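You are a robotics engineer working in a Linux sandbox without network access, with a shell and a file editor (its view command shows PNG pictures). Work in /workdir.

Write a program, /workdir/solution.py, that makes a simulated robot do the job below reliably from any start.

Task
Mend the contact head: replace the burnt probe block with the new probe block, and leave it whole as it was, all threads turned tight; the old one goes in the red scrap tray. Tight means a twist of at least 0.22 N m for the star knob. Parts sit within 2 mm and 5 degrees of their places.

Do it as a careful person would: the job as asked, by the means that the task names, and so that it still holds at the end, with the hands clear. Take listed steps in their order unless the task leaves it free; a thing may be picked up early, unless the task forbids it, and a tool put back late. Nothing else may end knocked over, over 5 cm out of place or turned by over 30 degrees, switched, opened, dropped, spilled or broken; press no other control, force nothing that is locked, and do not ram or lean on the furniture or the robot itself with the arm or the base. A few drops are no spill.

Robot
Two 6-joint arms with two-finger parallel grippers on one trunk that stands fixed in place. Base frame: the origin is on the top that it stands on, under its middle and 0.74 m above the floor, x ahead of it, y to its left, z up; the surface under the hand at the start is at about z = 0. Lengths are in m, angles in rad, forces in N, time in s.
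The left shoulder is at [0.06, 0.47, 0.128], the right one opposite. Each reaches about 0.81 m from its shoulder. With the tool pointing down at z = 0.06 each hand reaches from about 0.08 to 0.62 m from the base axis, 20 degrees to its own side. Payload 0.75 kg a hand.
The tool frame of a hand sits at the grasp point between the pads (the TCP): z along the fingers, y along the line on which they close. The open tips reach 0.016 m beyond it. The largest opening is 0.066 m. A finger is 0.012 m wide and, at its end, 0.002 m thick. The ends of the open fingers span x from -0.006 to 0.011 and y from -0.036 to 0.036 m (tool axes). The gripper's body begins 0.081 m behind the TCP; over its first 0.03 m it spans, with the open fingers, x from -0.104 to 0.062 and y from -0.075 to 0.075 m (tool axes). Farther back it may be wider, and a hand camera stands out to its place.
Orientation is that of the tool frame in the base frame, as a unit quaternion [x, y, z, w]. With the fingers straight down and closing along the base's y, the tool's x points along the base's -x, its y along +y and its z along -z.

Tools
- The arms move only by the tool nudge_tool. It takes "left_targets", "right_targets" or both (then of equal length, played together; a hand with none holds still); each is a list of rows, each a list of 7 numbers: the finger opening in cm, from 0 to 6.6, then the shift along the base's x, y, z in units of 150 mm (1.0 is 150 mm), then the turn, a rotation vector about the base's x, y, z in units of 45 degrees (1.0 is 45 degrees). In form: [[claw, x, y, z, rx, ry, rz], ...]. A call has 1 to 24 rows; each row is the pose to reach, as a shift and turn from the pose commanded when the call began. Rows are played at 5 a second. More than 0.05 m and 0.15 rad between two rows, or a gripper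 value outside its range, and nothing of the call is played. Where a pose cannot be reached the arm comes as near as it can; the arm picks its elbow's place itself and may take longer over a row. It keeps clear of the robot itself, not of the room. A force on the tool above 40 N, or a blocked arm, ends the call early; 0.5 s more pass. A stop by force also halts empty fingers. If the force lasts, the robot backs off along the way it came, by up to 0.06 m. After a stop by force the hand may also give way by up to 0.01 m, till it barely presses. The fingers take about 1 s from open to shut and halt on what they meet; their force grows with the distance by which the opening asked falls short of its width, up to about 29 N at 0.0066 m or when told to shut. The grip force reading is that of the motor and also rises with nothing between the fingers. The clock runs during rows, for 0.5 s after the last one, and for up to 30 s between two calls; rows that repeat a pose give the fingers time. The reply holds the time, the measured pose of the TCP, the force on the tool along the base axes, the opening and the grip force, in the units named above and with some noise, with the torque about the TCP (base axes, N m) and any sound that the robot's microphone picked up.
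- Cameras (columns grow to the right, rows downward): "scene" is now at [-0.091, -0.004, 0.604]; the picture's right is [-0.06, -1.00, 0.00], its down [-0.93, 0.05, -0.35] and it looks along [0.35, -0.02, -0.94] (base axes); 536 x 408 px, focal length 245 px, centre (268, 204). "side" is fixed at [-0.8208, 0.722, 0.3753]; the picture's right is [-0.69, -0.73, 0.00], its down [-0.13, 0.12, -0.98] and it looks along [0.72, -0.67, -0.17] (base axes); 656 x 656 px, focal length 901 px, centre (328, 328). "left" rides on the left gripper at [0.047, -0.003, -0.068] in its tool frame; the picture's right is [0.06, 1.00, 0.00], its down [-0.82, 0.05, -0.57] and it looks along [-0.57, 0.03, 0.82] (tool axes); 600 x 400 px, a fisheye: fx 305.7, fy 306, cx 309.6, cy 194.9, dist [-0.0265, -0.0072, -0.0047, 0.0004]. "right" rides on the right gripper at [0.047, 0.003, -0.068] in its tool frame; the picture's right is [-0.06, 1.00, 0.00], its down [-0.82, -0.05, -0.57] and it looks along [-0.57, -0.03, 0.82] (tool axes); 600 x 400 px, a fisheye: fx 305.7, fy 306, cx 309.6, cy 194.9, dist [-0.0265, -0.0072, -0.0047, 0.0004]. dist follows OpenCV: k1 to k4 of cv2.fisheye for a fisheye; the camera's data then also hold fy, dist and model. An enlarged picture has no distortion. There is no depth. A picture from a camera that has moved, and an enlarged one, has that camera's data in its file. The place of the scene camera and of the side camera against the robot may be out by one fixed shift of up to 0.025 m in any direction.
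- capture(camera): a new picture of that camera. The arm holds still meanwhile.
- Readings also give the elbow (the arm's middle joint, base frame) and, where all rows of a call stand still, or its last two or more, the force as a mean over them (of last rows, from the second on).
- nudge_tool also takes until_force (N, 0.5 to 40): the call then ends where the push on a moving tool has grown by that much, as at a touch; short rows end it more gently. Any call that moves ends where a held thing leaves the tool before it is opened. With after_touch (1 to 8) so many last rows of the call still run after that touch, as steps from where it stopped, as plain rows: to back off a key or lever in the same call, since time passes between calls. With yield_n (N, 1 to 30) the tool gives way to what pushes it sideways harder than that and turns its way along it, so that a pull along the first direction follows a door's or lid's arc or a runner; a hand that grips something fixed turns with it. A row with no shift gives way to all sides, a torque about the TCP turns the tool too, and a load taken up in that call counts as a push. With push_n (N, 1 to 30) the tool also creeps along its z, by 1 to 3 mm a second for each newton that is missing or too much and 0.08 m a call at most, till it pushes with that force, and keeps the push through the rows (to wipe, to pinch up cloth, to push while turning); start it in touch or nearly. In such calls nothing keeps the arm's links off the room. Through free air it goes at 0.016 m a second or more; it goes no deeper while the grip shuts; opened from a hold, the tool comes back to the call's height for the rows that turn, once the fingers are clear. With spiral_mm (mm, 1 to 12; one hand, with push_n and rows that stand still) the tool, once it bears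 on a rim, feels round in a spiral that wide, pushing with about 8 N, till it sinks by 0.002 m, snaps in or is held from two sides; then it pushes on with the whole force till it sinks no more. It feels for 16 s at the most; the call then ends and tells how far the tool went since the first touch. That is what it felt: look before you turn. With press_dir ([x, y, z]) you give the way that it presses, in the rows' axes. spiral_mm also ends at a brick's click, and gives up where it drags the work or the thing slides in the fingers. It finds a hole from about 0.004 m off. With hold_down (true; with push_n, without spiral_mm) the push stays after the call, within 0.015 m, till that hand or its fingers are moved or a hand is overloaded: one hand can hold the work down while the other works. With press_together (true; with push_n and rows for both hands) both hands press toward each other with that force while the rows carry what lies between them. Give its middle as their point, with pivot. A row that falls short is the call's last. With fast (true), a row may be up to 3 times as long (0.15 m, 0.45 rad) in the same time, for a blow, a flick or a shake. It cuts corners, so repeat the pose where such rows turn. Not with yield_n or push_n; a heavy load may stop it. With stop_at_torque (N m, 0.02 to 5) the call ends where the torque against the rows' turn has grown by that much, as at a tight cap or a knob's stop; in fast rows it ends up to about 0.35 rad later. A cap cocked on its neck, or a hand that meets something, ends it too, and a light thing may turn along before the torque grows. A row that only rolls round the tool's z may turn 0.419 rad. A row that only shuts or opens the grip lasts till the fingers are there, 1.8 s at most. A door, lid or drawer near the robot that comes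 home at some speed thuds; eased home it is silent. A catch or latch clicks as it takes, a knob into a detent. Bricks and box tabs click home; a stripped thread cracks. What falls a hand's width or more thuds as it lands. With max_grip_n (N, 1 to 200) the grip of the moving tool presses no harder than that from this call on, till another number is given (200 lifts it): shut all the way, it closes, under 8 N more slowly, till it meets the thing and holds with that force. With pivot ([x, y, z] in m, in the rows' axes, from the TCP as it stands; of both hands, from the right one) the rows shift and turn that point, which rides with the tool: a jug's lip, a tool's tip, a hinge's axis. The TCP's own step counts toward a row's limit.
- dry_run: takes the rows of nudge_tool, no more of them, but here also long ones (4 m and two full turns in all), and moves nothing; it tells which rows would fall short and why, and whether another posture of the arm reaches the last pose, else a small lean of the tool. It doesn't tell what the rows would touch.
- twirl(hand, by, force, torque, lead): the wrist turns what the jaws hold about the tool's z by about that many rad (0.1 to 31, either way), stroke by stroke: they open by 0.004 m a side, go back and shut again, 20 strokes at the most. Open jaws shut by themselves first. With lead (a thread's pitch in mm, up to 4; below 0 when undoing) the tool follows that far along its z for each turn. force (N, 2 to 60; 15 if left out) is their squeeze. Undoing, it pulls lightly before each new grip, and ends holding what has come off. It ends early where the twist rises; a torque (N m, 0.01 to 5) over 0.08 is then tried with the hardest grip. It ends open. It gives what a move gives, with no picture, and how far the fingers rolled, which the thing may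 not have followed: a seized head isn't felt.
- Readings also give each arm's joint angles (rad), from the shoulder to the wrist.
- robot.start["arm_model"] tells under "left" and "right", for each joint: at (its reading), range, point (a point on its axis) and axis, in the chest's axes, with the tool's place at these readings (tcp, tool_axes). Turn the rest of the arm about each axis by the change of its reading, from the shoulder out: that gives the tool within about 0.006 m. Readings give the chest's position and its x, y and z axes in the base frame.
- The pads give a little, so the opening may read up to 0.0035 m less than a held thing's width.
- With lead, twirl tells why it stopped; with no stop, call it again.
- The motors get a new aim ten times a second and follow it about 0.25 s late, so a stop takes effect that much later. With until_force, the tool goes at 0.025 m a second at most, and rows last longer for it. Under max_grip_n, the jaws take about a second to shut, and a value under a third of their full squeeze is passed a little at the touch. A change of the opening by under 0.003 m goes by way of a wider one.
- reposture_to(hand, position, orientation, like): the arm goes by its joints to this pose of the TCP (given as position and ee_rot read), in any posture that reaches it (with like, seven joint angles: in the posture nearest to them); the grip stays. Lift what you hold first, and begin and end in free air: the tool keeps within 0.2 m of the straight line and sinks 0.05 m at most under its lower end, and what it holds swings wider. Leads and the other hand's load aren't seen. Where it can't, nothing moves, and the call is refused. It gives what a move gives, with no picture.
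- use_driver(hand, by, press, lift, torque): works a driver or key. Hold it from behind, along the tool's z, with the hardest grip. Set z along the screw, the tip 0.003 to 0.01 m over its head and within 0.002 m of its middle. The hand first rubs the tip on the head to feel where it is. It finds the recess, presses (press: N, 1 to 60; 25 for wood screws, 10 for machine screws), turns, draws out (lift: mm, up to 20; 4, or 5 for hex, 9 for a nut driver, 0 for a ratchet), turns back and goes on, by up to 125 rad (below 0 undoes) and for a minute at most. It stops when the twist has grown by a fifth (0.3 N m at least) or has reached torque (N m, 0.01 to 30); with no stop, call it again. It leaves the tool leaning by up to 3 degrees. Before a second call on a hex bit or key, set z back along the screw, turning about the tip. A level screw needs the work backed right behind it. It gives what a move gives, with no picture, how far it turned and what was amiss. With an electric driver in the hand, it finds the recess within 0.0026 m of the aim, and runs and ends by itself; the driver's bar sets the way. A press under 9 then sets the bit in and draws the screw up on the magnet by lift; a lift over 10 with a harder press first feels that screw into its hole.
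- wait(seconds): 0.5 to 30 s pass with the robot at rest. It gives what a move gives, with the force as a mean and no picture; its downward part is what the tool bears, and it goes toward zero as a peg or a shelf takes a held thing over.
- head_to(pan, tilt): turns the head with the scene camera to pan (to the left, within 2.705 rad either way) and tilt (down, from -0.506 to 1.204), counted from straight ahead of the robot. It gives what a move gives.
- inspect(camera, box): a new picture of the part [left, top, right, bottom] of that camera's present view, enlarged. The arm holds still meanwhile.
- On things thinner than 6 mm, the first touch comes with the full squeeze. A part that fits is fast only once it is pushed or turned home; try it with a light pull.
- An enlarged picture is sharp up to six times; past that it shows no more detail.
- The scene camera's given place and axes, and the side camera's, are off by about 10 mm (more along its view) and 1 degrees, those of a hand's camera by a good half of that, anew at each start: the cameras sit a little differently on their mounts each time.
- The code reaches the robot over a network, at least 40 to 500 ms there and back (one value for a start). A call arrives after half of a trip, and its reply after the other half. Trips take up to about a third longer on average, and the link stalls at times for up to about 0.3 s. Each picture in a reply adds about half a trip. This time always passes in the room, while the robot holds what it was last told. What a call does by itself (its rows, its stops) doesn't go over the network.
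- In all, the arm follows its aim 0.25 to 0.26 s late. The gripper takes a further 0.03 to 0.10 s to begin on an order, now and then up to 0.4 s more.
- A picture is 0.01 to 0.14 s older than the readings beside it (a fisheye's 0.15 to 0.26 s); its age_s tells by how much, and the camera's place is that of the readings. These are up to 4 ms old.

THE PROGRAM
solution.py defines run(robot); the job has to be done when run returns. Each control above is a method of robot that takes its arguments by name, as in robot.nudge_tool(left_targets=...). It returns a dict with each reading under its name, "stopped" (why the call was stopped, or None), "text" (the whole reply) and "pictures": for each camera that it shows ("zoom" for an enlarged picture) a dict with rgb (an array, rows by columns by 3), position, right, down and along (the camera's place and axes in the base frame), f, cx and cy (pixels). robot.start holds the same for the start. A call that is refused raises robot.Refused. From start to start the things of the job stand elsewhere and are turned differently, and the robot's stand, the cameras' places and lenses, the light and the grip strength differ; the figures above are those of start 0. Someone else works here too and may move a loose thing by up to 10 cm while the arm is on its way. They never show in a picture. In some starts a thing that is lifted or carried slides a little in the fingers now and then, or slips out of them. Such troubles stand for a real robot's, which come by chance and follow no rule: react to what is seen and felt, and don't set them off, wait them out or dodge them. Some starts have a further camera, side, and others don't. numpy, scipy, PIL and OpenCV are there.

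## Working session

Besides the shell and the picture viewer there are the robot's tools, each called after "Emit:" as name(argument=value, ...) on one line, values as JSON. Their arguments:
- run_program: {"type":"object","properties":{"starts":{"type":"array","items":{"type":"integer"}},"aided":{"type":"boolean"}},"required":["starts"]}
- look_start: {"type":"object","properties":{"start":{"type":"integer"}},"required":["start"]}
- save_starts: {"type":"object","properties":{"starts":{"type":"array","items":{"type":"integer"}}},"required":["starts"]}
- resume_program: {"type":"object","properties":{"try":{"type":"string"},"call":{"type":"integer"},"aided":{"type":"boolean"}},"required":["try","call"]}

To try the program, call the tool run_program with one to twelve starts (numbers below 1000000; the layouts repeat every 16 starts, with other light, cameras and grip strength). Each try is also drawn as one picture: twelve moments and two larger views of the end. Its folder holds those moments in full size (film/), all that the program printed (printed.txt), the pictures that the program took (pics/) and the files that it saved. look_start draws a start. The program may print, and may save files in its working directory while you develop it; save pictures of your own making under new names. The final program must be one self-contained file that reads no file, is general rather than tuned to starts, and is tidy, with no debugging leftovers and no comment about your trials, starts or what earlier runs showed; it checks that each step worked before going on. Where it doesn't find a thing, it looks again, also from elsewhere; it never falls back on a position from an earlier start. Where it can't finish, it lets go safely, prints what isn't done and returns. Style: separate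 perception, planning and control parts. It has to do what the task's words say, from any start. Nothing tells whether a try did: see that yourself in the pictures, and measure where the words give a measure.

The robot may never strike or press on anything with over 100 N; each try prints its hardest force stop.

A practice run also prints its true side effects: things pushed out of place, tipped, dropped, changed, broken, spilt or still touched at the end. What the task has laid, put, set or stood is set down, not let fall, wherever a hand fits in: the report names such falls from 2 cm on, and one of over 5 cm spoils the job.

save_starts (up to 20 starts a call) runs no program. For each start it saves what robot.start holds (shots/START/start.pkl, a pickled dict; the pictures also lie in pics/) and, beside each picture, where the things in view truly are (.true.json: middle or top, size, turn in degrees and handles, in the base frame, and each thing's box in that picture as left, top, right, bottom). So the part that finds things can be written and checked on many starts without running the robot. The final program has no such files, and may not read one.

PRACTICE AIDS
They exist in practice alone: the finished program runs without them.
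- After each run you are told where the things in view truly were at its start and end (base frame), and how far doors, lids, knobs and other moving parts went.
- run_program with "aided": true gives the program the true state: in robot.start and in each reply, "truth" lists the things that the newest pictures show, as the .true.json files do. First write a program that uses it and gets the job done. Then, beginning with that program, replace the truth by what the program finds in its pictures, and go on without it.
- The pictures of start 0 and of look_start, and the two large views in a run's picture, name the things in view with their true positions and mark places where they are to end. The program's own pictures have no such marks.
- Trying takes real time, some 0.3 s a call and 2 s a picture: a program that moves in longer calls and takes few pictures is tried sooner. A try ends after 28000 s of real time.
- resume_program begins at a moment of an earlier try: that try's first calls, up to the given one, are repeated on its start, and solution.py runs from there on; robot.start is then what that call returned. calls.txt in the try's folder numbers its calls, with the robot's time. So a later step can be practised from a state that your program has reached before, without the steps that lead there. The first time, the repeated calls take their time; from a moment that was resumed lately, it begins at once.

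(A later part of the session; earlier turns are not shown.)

```bash
cd /workdir; cat src/a_geometry.py src/b_body.py src/c_shapes.py src/d_fit.py
```

```text
"""Mend the contact head: exchange its burnt probe block for the new one.

The parts are found by fitting their known shapes to camera pictures. Every grasp and
every insertion is steered by what the hand's own camera sees of the fingers, the held
part and the goal, because the arm's readings are only good to some millimetres.

Sections: geometry, shapes, perception, planning, control, the job. Lengths are in metres
and angles in radians unless said otherwise.
"""
from collections import namedtuple
from itertools import islice, product

import cv2
import numpy as np
from scipy.spatial import ConvexHull
from scipy.spatial.transform import Rotation

MM = 0.001
DEG = np.pi / 180
UP = np.array([0.0, 0.0, 1.0])


# ======================================================================================
# Geometry
# ======================================================================================

def pose(position=(0, 0, 0), rotation=None):
    """A rigid transform as a 4 x 4 matrix."""
    result = np.eye(4)
    result[:3, 3] = position
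    if rotation is not None:
        result[:3, :3] = rotation
    return result


def turn(vector):
    return Rotation.from_rotvec(np.asarray(vector, float)).as_matrix()


def turn_vector(rotation):
    return Rotation.from_matrix(rotation[:3, :3]).as_rotvec()


def upright(position, yaw=0.0):
    return pose(position, turn([0, 0, yaw]))


def inverse(transform):
    back = transform[:3, :3].T
    return pose(-back @ transform[:3, 3], back)


def apply(transform, points):
    return np.asarray(points, float) @ transform[:3, :3].T + transform[:3, 3]


def stepped(transform, step):
    """The transform shifted and turned by a 6-vector in its own axes."""
    return transform @ pose(step[:3], turn(step[3:]))


def step_between(first, second):
    """The 6-vector, in the axes of `first`, that leads to `second`."""
    change = inverse(first) @ second
    return np.r_[change[:3, 3], turn_vector(change)]


def yaw_of(transform):
    return np.arctan2(transform[1, 0] - transform[0, 1], transform[0, 0] + transform[1, 1])


def tilt_of(transform):
    return np.arccos(np.clip(transform[2, 2], -1, 1))


def wrapped(angle, period=2 * np.pi):
    return (angle + period / 2) % period - period / 2


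def norm(vector):
    return float(np.linalg.norm(vector))


def turned_about(transform, point, vector):
    """The transform turned about one of its own points, by a vector in its own axes."""
    return transform @ pose(point, turn(vector)) @ pose(-np.asarray(point))


def step_change(frame):
    """The matrix that takes a small step to the same step in the axes of `frame`."""
    back = frame[:3, :3].T
    return np.block([[back, back @ np.cross(frame[:3, 3], np.eye(3))], [np.zeros((3, 3)), back]])


def raised(transform, height):
    return pose((0, 0, height)) @ transform


def backed(tool, distance):
    """The tool drawn back along its fingers."""
    return tool @ pose((0, 0, -distance))


def turn_onto(first, second):
    """The shortest rotation vector that turns one unit vector onto another."""
    axis = np.cross(first, second)
    angle = np.arctan2(norm(axis), np.dot(first, second))
    return angle * (axis / norm(axis) if norm(axis) > 1e-9 else np.array([0.0, 1, 0]))


def grid(axes, reaches, step):
    """Points on a lattice along the given axes (columns), out to `reaches` along each."""
    counts = [int(reach / step + 1e-9) for reach in reaches]
    steps = np.meshgrid(*(np.arange(-count, count + 1) * step for count in counts))
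    return np.stack([s.ravel() for s in steps], axis=1) @ axes[:3, :len(reaches)].T


def tool_lean(tool):
    return np.pi - tilt_of(tool)


def heading(tool):
    """The yaw of a tool that points more or less down."""
    return yaw_of(tool @ np.diag([-1.0, 1, -1, 1]))


def tool_down(position, yaw=0.0):
    """The tool with its fingers straight down; at yaw 0 they close along y."""
    return pose(position, turn([0, 0, yaw]) @ np.diag([-1.0, 1, -1]))


# ======================================================================================
# Shapes
# ======================================================================================

COLOURS = {
    'bench': (95, 135, 135), 'metal': (195, 193, 193), 'black': (42, 42, 42),
    'red': (150, 40, 38), 'burnt': (75, 52, 36), 'cream': (210, 195, 155),
    'gold': (140, 110, 45), 'green': (70, 190, 155), 'yellow': (205, 170, 80),
    'paper': (235, 230, 215), 'hidden': (42, 42, 42),
}
STUFFS = list(COLOURS)
BENCH, HIDDEN = STUFFS.index('bench'), STUFFS.index('hidden')


class Solid:
    """A convex piece of a body, or a convex hollow cut out of it."""

    def __init__(self, corners, stuff, hollow=False, tracked=True):
        self.corners = np.asarray(corners, float)
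        self.stuff, self.hollow, self.tracked = STUFFS.index(stuff), hollow, tracked
        hull = ConvexHull(self.corners)
        _, first, face = np.unique(hull.equations.round(6) + 0.0, axis=0,
                                   return_index=True, return_inverse=True)
        self.planes = hull.equations[first]
        face = face.ravel()
        edges = {}
        for index, (corner_ids, neighbours) in enumerate(zip(hull.simplices, hull.neighbors)):
            for k, other in enumerate(neighbours):
                if hull.equations[index, :3] @ hull.equations[other, :3] < 0.9999:
                    edges[tuple(sorted(np.delete(corner_ids, k)))] = (face[index], face[other])
        self.edges = sorted(edges.items())

    def samples(self, spacing):
        """Rows of point, direction and the normals of both faces along all edges."""
        rows = []
        for (a, b), (left, right) in self.edges:
            span = self.corners[b] - self.corners[a]
            count = max(1, round(norm(span) / spacing))
            for k in range(count):
                rows.append(np.r_[self.corners[a] + span * (k + 0.5) / count, span / norm(span),
                                  self.planes[left, :3], self.planes[right, :3]])
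        return rows

    def span(self, eye, rays):
        """The inverse depths at which rays (columns) enter and leave."""
        height = self.planes[:, :3] @ eye + self.planes[:, 3] + 1e-12
        nearness = np.float32(self.planes[:, :3] / -height[:, None]) @ rays
        return nearness[height > 0].min(0, initial=np.inf), nearness[height < 0].max(0, initial=0)


class Body:
    """A rigid thing made of solids, with points along its edges for fitting.

    `stuff` is its main colour, `period` the turn about z after which it looks the same,
    `looks` lists the bodies that it may appear as and `ups` those of its own directions
    that may point up when it lies about.
    """

    def __init__(self, name, stuff, solids, spacing=1.5 * MM):
        self.name, self.stuff = name, STUFFS.index(stuff)
        self.period, self.looks, self.ups = 2 * np.pi, [self], [UP]
        self.solids = [s for s in solids if not s.hollow]
        self.hollows = [s for s in solids if s.hollow]
        self.corners = np.vstack([s.corners for s in self.solids])
        self.size = np.ptp(self.corners, axis=0)
        self.middle = self.corners.min(0) + self.size / 2
        self.radius = np.linalg.norm(self.corners - self.middle, axis=1).max()
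        self.stuffs = np.array([s.stuff for s in self.solids])
        self.planes = np.vstack([s.planes for s in self.solids]).astype(np.float32)
        self.starts = np.cumsum([0] + [len(s.planes) for s in self.solids[:-1]])
        rows = np.array([row for s in solids if s.tracked for row in s.samples(spacing)])
        self.points, self.directions, self.left, self.right = np.split(rows.reshape(-1, 12), 4, 1)

    def cast(self, eye, rays):
        """Inverse depth and stuff of what the rays hit first; a miss has inverse depth 0."""
        rays = np.ascontiguousarray(rays.T, np.float32)
        enter, leave = np.stack([solid.span(eye, rays) for solid in self.solids], axis=1)
        for hollow in self.hollows:
            start, end = hollow.span(eye, rays)
            enter = np.where((enter < start) & (enter > end), end, enter)
        nearness = np.where((enter > leave) & np.isfinite(enter), enter, 0)
        return nearness.max(0), self.stuffs[nearness.argmax(0)]

    def gap(self, points):
        """About how far the nearest of the points is from the body; negative inside it."""
        points = np.asarray(points)
        beyond = np.maximum(np.abs(points - self.middle) - self.size / 2, 0)
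        outside = np.linalg.norm(beyond, axis=1)
        if outside.min() > 0.06:
            return float(outside.min())
        heights = self.planes[:, :3] @ points.T + self.planes[:, 3:]
        gaps = np.maximum.reduceat(heights, self.starts).min(0)
        return float(np.where(outside > 0, np.maximum(gaps, outside), gaps).min())


def prism(outline, bottom, top, stuff, **options):
    """An outline, raised from bottom to top; all in millimetres."""
    return Solid([(x * MM, y * MM, z * MM) for z in (bottom, top) for x, y in outline],
                 stuff, **options)


def oblong(x0, x1, y0, y1, bevel=0.0):
    if not bevel:
        return [(x0, y0), (x1, y0), (x1, y1), (x0, y1)]
    return [(x0 + bevel, y0), (x1 - bevel, y0), (x1, y0 + bevel), (x1, y1 - bevel),
            (x1 - bevel, y1), (x0 + bevel, y1), (x0, y1 - bevel), (x0, y0 + bevel)]


def disc(x, y, radius, sides=16):
    angles = np.arange(sides) * 2 * np.pi / sides
    return list(zip(x + radius * np.cos(angles), y + radius * np.sin(angles)))


class Part(Body):
    """A loose part. Its origin lies in its underside and the fingers close along its x.

    `seat` is its place in the head's frame and `entry` how far above that it first meets
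    the head. `pinches` lists the ways to hold it, the usual one first: the direction in
    which the fingers close, the point between the pads and the width. All in millimetres.
    """

    def __init__(self, name, stuff, solids, seat, entry, pinches, spacing=1.2 * MM):
        super().__init__(name, stuff, solids, spacing)
        self.seat, self.entry = pose(np.array(seat) * MM), entry * MM
        self.ups = [np.array(up) / norm(up) for up in product((1, 0, -1), repeat=3) if any(up)]
        self.hull = self.corners[ConvexHull(self.corners).vertices]
        self.surface = np.vstack([self.hull, self.points[::8]])
        self.pinches = [(np.array(axis, float), np.array(point) * MM, width * MM)
                        for axis, point, width in pinches]
        self.usual_grasp = tool_down(self.pinches[0][1], 90 * DEG) @ pose(-PAD)


CONTACTS = [(x, y) for x in (-7, 9) for y in (-5, 7, 19)]
PITCH, THREAD_LENGTH = 1.25 * MM, 7.5 * MM
PAD, FINGER_TIP = np.array([4, 0, 9]) * MM, 16 * MM
TRAY_FLOOR = 4 * MM


def make_head():
    """The origin lies on the bench under the stud, and y points to the probe block."""
    sensor = [(x, y, z) for y in (37.6, 66.8) for x, z in oblong(-46.85, -35.7, 22.3, 29.7, 0.85)]
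    pocket = [(-21, 21), (21, 21), (21, 83), (-13, 83), (-21, 75)]
    solids = [prism(disc(x, 52 + y, 3.37), 34.3, 34.35, 'yellow') for x, y in CONTACTS]
    solids += [prism(disc(x, y, 5.86), 12.1, 14.64, 'black')
               for x in (-39, 39) for y in (-58.1, 106)]
    solids += [prism(oblong(-51.78, 51.78, -70.8, 118.66, 7.9), 12, 12.28, 'metal'),
               prism(oblong(-31, 31, -46, 93.8, 4), 12.28, 42.1, 'metal'),
               prism(pocket, 34.33, 43, 'metal', hollow=True, tracked=False),
               prism(oblong(-15, 15, -39, -19), 42, 48, 'metal', tracked=False),
               Solid(np.array(sensor) * MM, 'green')]
    solids += [prism(outline, bottom, top, 'hidden', tracked=False) for outline, bottom, top in (
        (disc(0, 0, 4.3, 8), 42, 74), (disc(0, -29, 3.8, 8), 48, 57),
        (oblong(-48, -31, 40, 65), 12, 22), (oblong(-45, -37, 28, 37), 21, 30),
        (oblong(30, 48, 31, 76), 13, 35), (oblong(44, 84, 42, 62), 0, 31))]
    return Body('contact head', 'metal', solids)


def make_block(name, stuff, pins):
    def outline(y0):
        return [(-19.4, y0), (19.4, y0), (20, y0 + 0.6), (20, 29.4), (19.4, 30),
                (-12.1, 30), (-20, 22.1), (-20, y0 + 0.6)]
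    solids = [prism(outline(-29.8), 0, 13.8, stuff), prism(outline(-15.9), 13.8, 24.9, stuff)]
    solids += [prism(disc(x, y, radius, 8), bottom, top, pins) for x, y in CONTACTS
               for radius, bottom, top in ((2.4, 24.9, 28.6), (1.9, 28.6, 33.2))]
    pinches = [((1, 0, 0), (0, 1, 20), 40), ((0, 1, 0), (0, 0, 9.5), 60)]
    return Part(name, stuff, solids, (0, 52, 34), 8, pinches)


def make_bar():
    """Both faces are alike. Its glossy sides may mirror the head, hence a second look."""
    def slab(bottom):
        holes = [prism(disc(0, y, 4.2), 11.98, 12.02, 'black') for y in (0, -29)]
        return holes + [prism(oblong(-13, 13, -40, 34, 3), bottom, 12, 'red')]
    pinches = [((1, 0, 0), (0, -4, 9), 26), ((0, 0, 1), (0, -12, 6), 12)]
    bar = Part('clamp bar', 'red', slab(0), (0, 0, 48), 26, pinches)
    bar.ups = [up for up in bar.ups if up[2] >= 0]
    bar.looks.append(Body(bar.name, 'red', slab(11.8), 1.2 * MM))
    return bar


def make_knob():
    """The glossy sides mirror the bench when it is near, so the knob has a second look."""
    angles = np.arange(37) * 2 * np.pi / 36
    radii = 16.37 - 1.65 * np.cos(6 * angles)
    rim = np.c_[radii * np.cos(angles), radii * np.sin(angles)]

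    def star(bottom):
        return [prism([(0, 0), rim[k], rim[k + 1]], bottom, 24.7, 'black') for k in range(36)]
    hub = prism(disc(0, 0, 9), 0, 9.75, 'gold')
    pinches = [((np.cos(k * 30 * DEG), np.sin(k * 30 * DEG), 0), (0, 0, 17), 31 + 2 * (k % 2))
               for k in range(6)]
    knob = Part('star knob', 'black', star(9.75) + [hub], (0, 0, 60), 14, pinches, 1.5 * MM)
    knob.period = 60 * DEG
    knob.looks.append(Body(knob.name, 'black', star(24.5)))
    return knob


def make_tray():
    solids = [prism(oblong(-65, 65, -75, 75, 4), 0, 35, 'red'),
              prism(oblong(-61, 61, -71, 71, 3), TRAY_FLOOR / MM, 36, 'red', hollow=True,
                    tracked=False)]
    tray = Body('scrap tray', 'red', solids, 3 * MM)
    tray.period = np.pi
    return tray


def make_leaflet():
    """A board that leans back toward its x; the origin is the middle of its lower edge."""
    board = [(x + depth, y, z) for x, z in ((0, 0), (135, 265)) for y in (-210, 210)
             for depth in (0, 2)]
    prop = [(x, y, z) for x, z in ((2, 0), (193, 0), (120, 230)) for y in (-140, 140)]
    return Body('leaflet', 'paper', [Solid(np.array(board) * MM, 'paper'),
                                     Solid(np.array(prop) * MM, 'hidden', tracked=False)], 8 * MM)


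def make_stand(shoulders):
    """The robot's own fixed parts on the bench: the camera's mast and the arms' feet."""
    pole = [(x + lean, y, z) for lean, z in ((0, 100), (-150, 500)) for x, y in disc(0, 0, 24, 8)]
    solids = [Solid(np.array(pole) * MM, 'hidden', tracked=False)]
    columns = [(0, 0, 53, 78), (0, 0, 36, 115)]
    columns += [(x / MM, y / MM, *size) for x, y, _ in shoulders for size in ((98, 14), (70, 80))]
    solids += [prism(disc(x, y, radius, 12), 0, top, 'hidden', tracked=False)
               for x, y, radius, top in columns]
    return Body('robot', 'hidden', solids)


def make_finger(side):
    """A finger in the tool's frame, its pad in the plane y = 0."""
    tip = [(x, side * y, 16) for x in (-1.0, 8.9) for y in (-0.2, 1.4)]
    waist = [(x, side * y, -14) for x in (-11.7, 14.7) for y in (2.85, 15.3)]
    root = [(x, side * y, -60) for x in (-28, 27) for y in (5, 40)]
    return Body('finger', 'black', [Solid(np.array(tip + waist) * MM, 'black'),
                                    Solid(np.array(waist + root) * MM, 'hidden', tracked=False)],
                0.8 * MM)


HEAD, BAR, KNOB = make_head(), make_bar(), make_knob()
TRAY, LEAFLET = make_tray(), make_leaflet()
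BURNT = make_block('burnt probe block', 'burnt', 'burnt')
NEW = make_block('new probe block', 'cream', 'gold')
FINGERS = {side: make_finger(side) for side in (-1, 1)}


def alone(body):
    return [(body, np.eye(4))]


def fingers_at(opening):
    return [(body, pose((0, side * opening / 2, 0))) for side, body in FINGERS.items()]


def gripper_points(opening):
    """Points on the fingers, the gripper's body and its camera, in the tool's frame."""
    slices = ((16, -1, 9, 2), (6, -5, 11, 7), (-4, -8, 13, 11), (-14, -12, 15, 16),
              (-35, -18, 20, 20), (-60, -20, 20, 22))
    points = [(x, side * (opening / MM / 2 + y), z) for z, x0, x1, outer in slices
              for x in (x0, x1) for y in (0, outer) for side in (-1, 1)]
    points += [(x, y, z) for x in np.linspace(-30, 30, 3) for y in np.linspace(-75, 75, 7)
               for z in (-81, -111, -160)]
    points += [(x, y, z) for x in (-30, 30) for y in (-30, 30) for z in (-195, -230)]
    points += [(x, y, z) for x in (-104, -80, -55, 62) for y in (-35, 0, 35) for z in (-81, -130)]
    points += [(x, y, -62) for x in (35, 62) for y in (-20, 20)]
    return np.array(points) * MM


# ======================================================================================
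# Perception: fitting shapes to a picture
# ======================================================================================

class Picture:
    """A picture without distortion. `pose` is where the readings put its camera."""

    def __init__(self, data):
        self.rgb = np.asarray(data['rgb'])
        self.smooth = cv2.GaussianBlur(self.rgb.astype(np.float32), (0, 0), 0.7)
        self.focal = float(data['f'])
        self.centre = np.array([data['cx'], data['cy']], float) - 0.5
        axes = np.array([data['right'], data['down'], data['along']], float).T
        self.pose = pose(data['position'], Rotation.from_matrix(axes).as_matrix())

    def project(self, points):
        points = np.asarray(points, float)
        return self.focal * points[..., :2] / np.maximum(points[..., 2:], 1e-3) + self.centre

    def rays(self, pixels):
        flat = (np.asarray(pixels, float) - self.centre) / self.focal
        return np.concatenate([flat, np.ones_like(flat[..., :1])], axis=-1)

    def holds(self, pixels, margin=2):
        size = np.array(self.rgb.shape[1::-1])
        return np.all((pixels >= margin) & (pixels <= size - 1 - margin), axis=-1)

    def colours(self, pixels):
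        """The colours at a two-dimensional array of pixels."""
        return cv2.remap(self.smooth, pixels.astype(np.float32), None, cv2.INTER_LINEAR,
                         borderMode=cv2.BORDER_REPLICATE)


def cast_into(scene, rays):
    """Depth and stuff along camera rays; `scene` lists (body, pose in the camera's frame)."""
    nearness, stuff = np.zeros(len(rays)), np.full(len(rays), BENCH)
    units = rays / np.linalg.norm(rays, axis=1, keepdims=True)
    for body, placed in scene:
        middle, back = apply(placed, body.middle), inverse(placed)
        some = np.flatnonzero(middle @ middle - (units @ middle) ** 2 < body.radius ** 2)
        if len(some):
            body_nearness, body_stuff = body.cast(back[:3, 3], rays[some] @ back[:3, :3].T)
            first = body_nearness > nearness[some]
            nearness[some[first]], stuff[some[first]] = body_nearness[first], body_stuff[first]
    return np.divide(1, nearness, out=np.full(len(rays), np.inf), where=nearness > 0), stuff


def tones(colours):
    """Brightness and two hues on a log scale: their steps don't depend on the light."""
    red, green, blue = np.moveaxis(np.log(np.asarray(colours, np.float32) + 12), -1, 0)
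    return np.stack([0.2 * (red + green + blue), 1.3 * (red - green),
                     0.75 * (red + green) - 1.5 * blue], axis=-1)


STUFF_TONES = tones(list(COLOURS.values()))


class Outline:
    """The visible points of some bodies at which one stuff borders on another.

    `members` lists (body, pose in the group's frame), `placed` is the group's pose in
    the camera's frame and `others` lists what else is in view.
    """

    def __init__(self, picture, members, placed, others=()):
        self.picture = picture
        eye = inverse(placed)[:3, 3]
        points, directions = [], []
        for body, inner in members:
            sight = body.points - apply(inverse(inner), eye)
            keep = ((sight * body.left).sum(1) > 0) != ((sight * body.right).sum(1) > 0)
            points.append(apply(inner, body.points[keep]))
            directions.append(body.directions[keep] @ inner[:3, :3].T)
        points, directions = np.vstack(points), np.vstack(directions)
        seen = apply(placed, points)
        pixels = picture.project(seen)
        along = picture.project(apply(placed, points + 0.1 * MM * directions)) - pixels
        length = np.linalg.norm(along, axis=1)
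        keep = picture.holds(pixels) & (seen[:, 2] > 0.02)
        keep &= length > 0.025 * MM * picture.focal / np.maximum(seen[:, 2], 0.02)
        points, seen, pixels = points[keep], seen[keep], pixels[keep]
        normals = along[keep] @ [[0, 1], [-1, 0]] / length[keep, None]

        scene = [(body, placed @ inner) for body, inner in members] + list(others)
        sides = np.vstack([pixels + k * normals for k in (-2, 2, 0)])
        depth, stuff = (a.reshape(3, -1) for a in cast_into(scene, picture.rays(sides)))
        contrast = STUFF_TONES[stuff[1]] - STUFF_TONES[stuff[0]]
        strength = np.linalg.norm(contrast, axis=1)
        keep = (depth[2] > seen[:, 2] - 0.8 * MM) & (strength > 0.3) & (stuff != HIDDEN).all(0)
        self.points, self.normals = points[keep], normals[keep]
        self.stuffs = stuff[:2, keep].T
        self.contrast, self.strength = contrast[keep] / strength[keep, None], strength[keep]

    def pixels(self, placed):
        return self.picture.project(apply(placed, self.points))

    def slopes(self, placed):
        """How far each point moves across its edge, in pixels, for a step of the pose."""
        seen = apply(placed, self.points)
        flat = (self.normals * seen[:, :2]).sum(1) / seen[:, 2]
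        across = np.c_[self.normals, -flat] * (self.picture.focal / seen[:, 2:])
        across = across @ placed[:3, :3]
        return np.c_[across, np.cross(self.points, across)]

    def profiles(self, placed, reach):
        """Across each point, within `reach` pixels: the colours, and how like its edge they are."""
        offsets = np.arange(-reach - 3, reach + 4)
        line = self.pixels(placed)[:, None] + offsets[None, :, None] * self.normals[:, None]
        along = (self.normals @ [[0, 1], [-1, 0]])[:, None]
        colours = sum(self.picture.colours(line + k * along) for k in (-1, 0, 1)) / 3
        tone = tones(colours)
        change = (tone[:, 4:] + tone[:, 3:-1] - tone[:, 1:-3] - tone[:, :-4]) / 2
        size = (change * self.contrast[:, None]).sum(2)
        agreement = np.clip(size / (np.linalg.norm(change, axis=2) + 1e-6), 0, 1)
        likeness = np.maximum(size, 0) * agreement / np.minimum(self.strength, 0.8)[:, None]
        return colours, likeness[:, 1:-1] * self.picture.holds(line[:, 3:-3], 0)

    def find(self, placed, reach):
        """The offset in pixels from each point to its edge in the picture, and a weight."""
        colours, likeness = self.profiles(placed, reach)
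        rows = np.arange(len(likeness))
        nearness = 1 - 0.5 * (np.arange(-reach, reach + 1) / (reach + 1)) ** 2
        best = (likeness * nearness).argmax(1)
        window = colours[rows[:, None], best[:, None] + np.arange(7)]
        jump = window[:, 5:].mean(1) - window[:, :2].mean(1)
        rise = np.maximum((np.diff(window, axis=1) * jump[:, None]).sum(2), 0) ** 2 + 1e-9
        offset = best - reach + (rise * (np.arange(6) - 2.5)).sum(1) / rise.sum(1)
        return offset, np.clip((likeness[rows, best] - 0.08) / 0.3, 0, 1)


class Fit:
    """A fitted pose in the camera's frame, with the share and count of points that agree."""

    def __init__(self, placed, share=0.0, count=0, information=None):
        self.placed, self.share, self.count = placed, share, count
        self.information = np.zeros((6, 6)) if information is None else information

    @property
    def merit(self):
        return self.share ** 3 * self.count

    def good(self, share=0.55, count=25):
        return self.share >= share and self.count >= count


def spread(*deviations):
    """The covariance of a step from its six deviations, in millimetres and degrees."""
    return np.diag((np.array(deviations, float) * np.repeat([MM, DEG], 3)) ** 2)


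def fit_shape(picture, members, guess, doubt, others=(), reaches=(12, 8, 5, 3, 3), start=None):
    """Moves a group of bodies onto the picture's edges.

    `doubt` is the covariance of a step from `guess`; the fit begins at `start`.
    """
    placed = guess if start is None else start
    prior = np.linalg.inv(doubt)
    for reach in reaches:
        outline = Outline(picture, members, placed, others)
        if len(outline.points) < 12:
            return Fit(placed)
        offset, trust = outline.find(placed, reach)
        slopes, pull = outline.slopes(placed), step_between(placed, guess)
        step = np.zeros(6)
        for width in reach * np.geomspace(1.5, 0.4, 6):
            weight = trust * np.maximum(1 - ((offset - slopes @ step) / width) ** 2, 0) ** 2
            weight = weight / (0.7 * reach) ** 2
            information = slopes.T @ (slopes * weight[:, None])
            step = np.linalg.solve(information + prior, slopes.T @ (weight * offset) + prior @ pull)
        placed = stepped(placed, step)
    agree = (np.abs(offset - slopes @ step) < 1.5) & (trust > 0.2)
    return Fit(placed, agree.mean(), int(agree.sum()), information)
```

```bash
cd /workdir; cat src/e_search.py src/f_find.py src/g_track.py
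```

```text
def search_shape(picture, members, guesses, shifts, blur, others=(), keep=3):
    """The best of all guesses, each moved by all shifts (vectors in the camera's frame).

    Edges count up to about `blur` (metres) from where they belong. Gives (score, pose)
    pairs, at most one for each guess and neighbourhood, the best first.
    """
    distance = max(np.mean([guess[2, 3] for guess in guesses]), 0.05)
    reach = max(blur * picture.focal / distance, 1.5)
    tone = cv2.GaussianBlur(tones(picture.smooth), (0, 0), reach / 2)
    size = np.array(tone.shape[1::-1])
    found = []
    for guess in guesses:
        outline = Outline(picture, members, guess, others)
        if len(outline.points) < 12:
            continue
        some = slice(None, None, max(1, len(outline.points) // 110))
        pixels = picture.project(apply(guess, outline.points[some])[None] + shifts[:, None])
        before, after = (np.clip(pixels + k * reach * outline.normals[some] + 0.5, 0, size - 1)
                         .astype(int) for k in (-1, 1))
        change = tone[after[..., 1], after[..., 0]] - tone[before[..., 1], before[..., 0]]
        amount = np.maximum((change * outline.contrast[some]).sum(2), 0)
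        agreement = amount / (np.linalg.norm(change, axis=2) + 1e-6)
        likeness = np.minimum(amount / outline.strength[some], 1) * agreement ** 2
        scores = (likeness * picture.holds(pixels, 0)).mean(1)
        for _ in range(keep):
            best = scores.argmax()
            found.append((scores[best], pose(shifts[best]) @ guess))
            scores[np.linalg.norm(shifts - shifts[best], axis=1) < 3 * blur] = 0
    return sorted(found, key=lambda pair: -pair[0])[:keep]


def best_fit(picture, members, starts, doubt, others=(), guess=None):
    """The best of the fits from several starts, held to `guess` or else to each start."""
    fits = [fit_shape(picture, members, start if guess is None else guess, doubt, others,
                      start=start) for start in starts]
    return max(fits, key=lambda fit: fit.merit, default=Fit(np.eye(4)))


def locate(picture, thing, guess, doubt, others=()):
    """Fits a thing near `guess`; where that fails, searches as far as `doubt` allows."""
    fits = [fit_shape(picture, alone(look), guess, doubt, others) for look in thing.looks]
    if not max(fits, key=lambda fit: fit.merit).good(0.75):
        variances, axes = np.linalg.eigh(doubt[:3, :3])
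        reaches = np.clip(3 * np.sqrt(variances[1:]), 6 * MM, 60 * MM)
        blur = max(reaches.max() / 14, 1.5 * MM)
        shifts = grid(guess[:3, :3] @ axes[:, 1:], reaches, blur)
        variances, axes = np.linalg.eigh(doubt[3:, 3:])
        count = int(min(2.5 * np.sqrt(variances[2]), 30 * DEG) / (5 * DEG))
        guesses = [turned_about(guess, thing.middle, axes[:, 2] * k * 5 * DEG)
                   for k in range(-count, count + 1)]
        for look in thing.looks:
            found = search_shape(picture, alone(look), guesses, shifts, blur, others)
            fits.append(best_fit(picture, alone(look), [start for _, start in found], doubt,
                                 others, guess))
    return max(fits, key=lambda fit: fit.merit)


# ======================================================================================
# Perception: finding things whose place isn't known
# ======================================================================================

BENCH_CELL = 3 * MM
BENCH_CELLS = np.stack(np.meshgrid(np.arange(-0.07, 0.52, BENCH_CELL),
                                   np.arange(-0.48, 0.48, BENCH_CELL), [0.015]), -1)[:, :, 0]


def bench_tones(picture, camera, points):
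    """The tones at a two-dimensional array of points, as if the light were the usual one.

    Also gives which of the points are in the picture.
    """
    seen = apply(inverse(camera), points)
    pixels = picture.project(seen)
    inside = picture.holds(pixels) & (seen[..., 2] > 0.02)
    tone = tones(picture.colours(np.clip(pixels, -10, 5000)))
    teal = inside & (tone[..., 1] < -0.2)
    if teal.sum() > 30:
        tone = tone + STUFF_TONES[BENCH] - np.median(tone[teal], axis=0)
    return tone, inside


def likely_spots(picture, camera, thing, others, count=3):
    """Places on the bench with a patch of the thing's colour and size, the likeliest first."""
    tone, inside = bench_tones(picture, camera, BENCH_CELLS)
    like = np.exp(-0.5 * (((tone - STUFF_TONES[thing.stuff]) / [0.3, 0.16, 0.16]) ** 2).sum(2))
    like = np.float32(like * inside)
    size = 0.8 * np.sqrt(np.prod(thing.size[:2])) / BENCH_CELL
    score = cv2.GaussianBlur(like, (0, 0), 0.35 * size) - 1.2 * cv2.GaussianBlur(like, (0, 0), size)
    peaks = (score >= cv2.dilate(score, np.ones((int(size) | 1,) * 2))) & (score > 0.05)
    spots = BENCH_CELLS[peaks][np.argsort(-score[peaks])][:30]
    covers = [(body, place) for body, place in others
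              if body.stuff in (thing.stuff, LEAFLET.stuff, HIDDEN)]
    return spots[np.isinf(cast_into(covers, apply(inverse(camera), spots))[0])][:count]


def resting(thing, middle, yaw, side=np.eye(3)):
    """The thing lying on the bench, rolled by `side`, with its middle over a point."""
    place = pose(rotation=turn([0, 0, yaw]) @ side)
    place[:2, 3] = np.asarray(middle)[:2] - apply(place, thing.middle)[:2]
    place[2, 3] = -apply(place, thing.corners)[:, 2].min()
    return place


def recognise(picture, camera, members, places, reach, blur, doubt, others):
    """Searches round the given poses in the base frame, and gives the best fit."""
    back = inverse(camera)
    found = search_shape(picture, members, [back @ place for place in places],
                         grid(back, (reach, reach), blur), blur, others, keep=6)
    starts = [start for _, start in found]
    thing = members[0][0]
    if starts and thing.period > np.pi and thing is not LEAFLET:
        starts.append(turned_about(starts[0], thing.middle, (0, 0, np.pi)))
    fit = best_fit(picture, members, starts, doubt, others)
    if fit.good(0.3) and not fit.good(0.85):
        starts = [pose(shift) @ fit.placed for shift in grid(back, (1.5 * blur,) * 2, 1.5 * blur)]
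        fit = best_fit(picture, members, starts, doubt, others)
    return fit


def find_head(picture, spot):
    """The assembled head near a spot, by a camera whose own pose is only roughly known."""
    members = alone(HEAD) + [(part, part.seat) for part in (BURNT, BAR, KNOB)]
    places = [resting(HEAD, spot, yaw * DEG) for yaw in range(0, 360, 10)]
    return recognise(picture, picture.pose, members, places, 80 * MM, 5 * MM,
                     spread(20, 20, 20, 1, 1, 10), ())


def find_leaflet(picture):
    places = [upright((0.36, 0, 0), yaw * DEG) for yaw in range(-36, 37, 6)]
    return recognise(picture, picture.pose, alone(LEAFLET), places, 0.3, 12 * MM,
                     spread(20, 20, 15, 1, 1, 6), ())


def find_loose(picture, camera, thing, spot, others):
    """A loose thing in the direction of a spot, on whatever is there and any side up."""
    eye, sight = camera[:3, 3], spot - camera[:3, 3]
    depth = cast_into(others, apply(inverse(camera), [spot]))[0][0]
    floor = max((eye + depth * sight)[2], 0.0) if np.isfinite(depth) else 0.0

    def hypothesis(up, yaw):
        place = raised(resting(thing, (0, 0), yaw, turn(turn_onto(up, UP))), floor)
        height = apply(place, thing.middle)[2]
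        return pose((eye + sight * (height - eye[2]) / sight[2]) * [1, 1, 0]) @ place

    def attempt(look, ups, tilt):
        places = [hypothesis(up, yaw * DEG) for up in ups for yaw in range(0, 360, 15)
                  if yaw * DEG < thing.period - 1e-6 or abs(up[2]) < 1]
        return recognise(picture, camera, alone(look), places, 0.35 * thing.radius + 6 * MM,
                         0.06 * thing.radius, spread(10, 10, 6, tilt, tilt, 15), others)

    tumbled = [up for up in thing.ups if up[2] < 1]
    fits = [attempt(look, [UP], 8 if tumbled else 1) for look in thing.looks]
    for flat in (True, False):
        ups = [up for up in tumbled if (np.abs(up).max() == 1) == flat]
        if ups and (flat or not max(fits, key=lambda fit: fit.merit).good(0.9)):
            fits.append(attempt(thing, ups, 15))
    return max(fits, key=lambda fit: fit.merit)


# ======================================================================================
# Perception: what is where
# ======================================================================================

IN_ITS_SEAT = spread(0.7, 0.7, 0.5, 0.4, 0.4, 1)
ON_THE_STUD = spread(0.5, 0.5, 1.5, 1, 1, 12)
ON_THE_BENCH = spread(10, 10, 0.5, 0.4, 0.4, 8)
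ANYHOW = spread(6, 6, 6, 6, 6, 8)


def nearest_alike(thing, place, wanted):
    """Of the poses in which the thing looks the same as at `place`, the nearest to `wanted`."""
    yaw = yaw_of(inverse(place) @ wanted)
    return place @ upright((0, 0, 0), yaw - wrapped(yaw, thing.period))


def is_near(first, second, distance, angle):
    miss = step_between(first, second)
    return norm(miss[:3]) < distance and norm(miss[3:]) < angle


class World:
    """Where the things are believed to be, in the base frame.

    A held part is not listed, nor is one that was not seen where it should be.
    `taken` lists spots of the bench on which something unknown lies.
    """

    def __init__(self, shoulders):
        self.stand = make_stand(shoulders)
        self.poses = {self.stand: np.eye(4)}
        self.taken = []

    def note(self, thing, place):
        """Enters a pose, made exact if the thing stands upright on the bench."""
        self.poses[thing] = place
        if abs(place[2, 3]) < 8 * MM and tilt_of(place) < 5 * DEG and not self.is_in_tray(thing):
            self.poses[thing] = upright((*place[:2, 3], 0), yaw_of(place))

    def seat(self, part):
        return self.poses[HEAD] @ part.seat

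    def seen_from(self, camera, *left_out):
        return [(body, inverse(camera) @ place) for body, place in self.poses.items()
                if body not in left_out]

    def gap(self, points, *left_out):
        """How far the nearest of the points is from the things, the bench not counted."""
        return min(body.gap(apply(inverse(place), points)) for body, place in self.poses.items()
                   if body not in left_out)

    def underside(self, thing):
        return apply(self.poses[thing], thing.corners)[:, 2].min()

    def knob_height(self):
        """How far the knob is above its seat."""
        return self.poses[KNOB][2, 3] - self.seat(KNOB)[2, 3]

    def is_knob_on_stud(self):
        place = inverse(self.seat(KNOB)) @ self.poses[KNOB]
        return (norm(place[:2, 3]) < 2.5 * MM and tilt_of(place) < 7 * DEG
                and -2 * MM < place[2, 3] < THREAD_LENGTH + 2 * MM)

    def is_seated(self, part):
        if part is KNOB:
            return self.is_knob_on_stud() and self.knob_height() < 1.5 * MM
        return is_near(self.seat(part), self.poses[part], 2 * MM, 4.5 * DEG)

    def is_in_tray(self, thing):
        if thing is TRAY or TRAY not in self.poses:
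            return False
        corners = apply(inverse(self.poses[TRAY]) @ self.poses[thing], thing.corners)
        return bool(np.all(np.abs(corners[:, :2]) < TRAY.size[:2] / 2)
                    and corners[:, 2].min() < 14 * MM)

    def doubt_of(self, thing):
        """How far a thing may be from its believed pose, by what it rests on."""
        place = self.poses[thing]
        if thing is KNOB and self.is_knob_on_stud():
            return ON_THE_STUD
        if thing is not TRAY and self.is_seated(thing):
            return IN_ITS_SEAT
        return ON_THE_BENCH if abs(place[2, 3]) < MM and tilt_of(place) < DEG else ANYHOW


class Surveyor:
    """Finds things with the scene camera. `askew` corrects that camera's given pose."""

    def __init__(self, link, world):
        self.link, self.world, self.askew = link, world, np.eye(4)

    def enlarged(self, overview, spot, size):
        """A picture of what is within `size` of a spot."""
        seen = apply(inverse(self.askew @ overview.pose), spot)
        limit = np.array(overview.rgb.shape[1::-1])
        half = np.clip(size * overview.focal / seen[2], 30, limit.min() / 2)
        centre = np.clip(overview.project(seen), half, limit - half)
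        return self.link.picture('scene', [*(centre - half), *(centre + half)])

    def correct(self, change):
        """Moves the camera, and with it all that it has found."""
        self.askew = change @ self.askew
        self.world.poses.update({body: change @ place for body, place in self.world.poses.items()
                                 if body is not self.world.stand})

    def find_head(self):
        """Finds the leaflet and the head, and by the head how far the camera's pose is out."""
        overview, poses = self.link.picture('scene'), self.world.poses
        fit = find_leaflet(overview)
        if fit.good(0.4):
            poses[LEAFLET] = overview.pose @ fit.placed
        others = self.world.seen_from(overview.pose)
        for spot in likely_spots(overview, overview.pose, HEAD, others):
            picture = self.enlarged(overview, spot, 0.19)
            fit = find_head(picture, spot)
            if fit.good(0.55, 150):
                place = poses[HEAD] = picture.pose @ fit.placed
                self.correct(upright((*place[:2, 3], 0), yaw_of(place)) @ inverse(place))
                poses.update({part: self.world.seat(part) for part in (BURNT, BAR, KNOB)})
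                return True
        return False

    def find(self, thing):
        overview = self.link.picture('scene')
        camera = self.askew @ overview.pose
        for spot in likely_spots(overview, camera, thing, self.world.seen_from(camera, thing)):
            picture = self.enlarged(overview, spot, thing.radius + 0.04)
            near = self.askew @ picture.pose
            fit = find_loose(picture, near, thing, spot, self.world.seen_from(near, thing))
            if fit.good(0.65, 60):
                self.world.note(thing, near @ fit.placed)
                return True
        return False


class Tracker:
    """What the pictures of one hand tell: where its tool truly is and how it holds its load.

    The true pose differs from the reading by `offset` and by the turn `skew` about the
    TCP. Both change slowly with the arm's posture, so their `doubt` grows as it moves.
    """

    def __init__(self, world):
        self.world = world
        self.read, self.opening, self.read_when_seen = None, 0.0, None
        self.offset, self.skew = np.zeros(3), np.eye(3)
        self.doubt = spread(20, 20, 7, 3, 3, 3)
        self.mount = None
        self.load, self.hold = None, None
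        self.load_seen = self.head_seen = False

    @property
    def tool(self):
        return pose(self.read[:3, 3] + self.offset, self.skew @ self.read[:3, :3])

    @property
    def camera(self):
        return self.tool @ self.mount

    def reading_for(self, tool):
        return pose(tool[:3, 3] - self.offset, self.skew.T @ tool[:3, :3])

    def others(self, thing):
        """All that may be in the picture besides `thing`, in the camera's frame."""
        in_hand = fingers_at(self.opening)
        if self.load not in (None, thing):
            in_hand.append((self.load, self.hold))
        return (self.world.seen_from(self.camera, thing)
                + [(body, inverse(self.mount) @ place) for body, place in in_hand])

    def calibrate(self, picture):
        """Finds how the camera sits on the hand, from the open fingers."""
        guess, fingers = inverse(picture.pose) @ self.read, fingers_at(self.opening)
        guesses = [backed(guess, z * MM) for z in (-8, -4, 0, 4, 8)]
        shifts = grid(guess, (15 * MM, 15 * MM), 1.5 * MM)
        starts = [start for _, start in search_shape(picture, fingers, guesses, shifts, 1.5 * MM)]
        fit = best_fit(picture, fingers, starts, spread(7, 7, 7, 0.6, 0.6, 0.6), guess=guess)
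        if fit.good(0.6, 100):
            self.mount = inverse(fit.placed)
        return fit.good(0.6, 100)

    def present_doubt(self):
        if self.read_when_seen is None:
            return self.doubt
        moved = step_between(self.read_when_seen, self.read)
        way, angle = norm(moved[:3]), norm(moved[3:])
        shift, tilt = min(0.4 + 30 * way + 2 * angle, 9), min(0.2 + 8 * way + 1.2 * angle, 3)
        return self.doubt + spread(shift, shift, shift, tilt, tilt, tilt)

    def sight(self, picture, thing):
        """Fits a thing near its believed place and corrects that place and the tool's pose.

        What the picture shows to be amiss is shared out between them by their doubts.
        """
        place, doubt = self.world.poses[thing], self.present_doubt()
        own_doubt = 0 if thing is HEAD else self.world.doubt_of(thing)
        link = -step_change(inverse(pose(self.tool[:3, 3])) @ place)
        guess, both = inverse(self.camera) @ place, link @ doubt @ link.T + own_doubt
        fit = locate(picture, thing, guess, both, self.others(thing))
        if not fit.good(0.55 if thing is HEAD or own_doubt is IN_ITS_SEAT else 0.68):
            return False
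        gain = doubt @ link.T @ np.linalg.inv(both)
        for _ in range(3 if thing is HEAD else 1):
            step = gain @ step_between(inverse(self.camera) @ place, fit.placed)
            self.offset, self.skew = self.offset + step[:3], turn(step[3:]) @ self.skew
        left = np.linalg.inv(np.linalg.inv(both) + fit.information)
        self.doubt, self.read_when_seen = doubt + gain @ (left - both) @ gain.T, self.read
        if thing is not HEAD:
            self.world.note(thing, self.camera @ fit.placed)
        return True

    def sight_load(self, picture):
        """Fits the held part, which may have slid or swivelled between the pads."""
        link = step_change(pose(-PAD) @ self.hold)
        doubt = link @ spread(4, 0.8, 3, 1.5, 8, 2) @ link.T
        fit = locate(picture, self.load, inverse(self.mount) @ self.hold, doubt,
                     self.others(self.load))
        if fit.good():
            self.hold = self.mount @ fit.placed
        return fit.good()

    def update(self, picture):
        """Takes from a picture the hold on the load and, near the head, the tool's pose."""
        self.load_seen = self.load is not None and self.sight_load(picture)
        near = norm((self.tool[:3, 3] - apply(self.world.poses[HEAD], HEAD.middle))[:2]) < 0.11
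        self.head_seen = near and self.sight(picture, HEAD)

    def discover(self, picture, part):
        """Searches the whole picture for a part."""
        others = self.others(part)
        for spot in likely_spots(picture, self.camera, part, others, 2):
            fit = find_loose(picture, self.camera, part, spot, others)
            if fit.good(0.75, 60):
                self.world.note(part, self.camera @ fit.placed)
                return True
        return False

    def sees_bare_bench(self, picture, spot, radius):
        """Whether the picture shows nothing but the bench round a spot."""
        points = np.r_[spot[:2], 0.01] + grid(np.eye(3), (radius, radius), 4 * MM)
        tone, inside = bench_tones(picture, self.camera, points[None])
        hidden = np.isfinite(cast_into(self.others(None), apply(inverse(self.camera), points))[0])
        strange = (tone[0, :, 1] > STUFF_TONES[BENCH, 1] + 0.35) & (tone[0, :, 0] > 2.6)
        return (strange & inside[0] & ~hidden).sum() < 25
```

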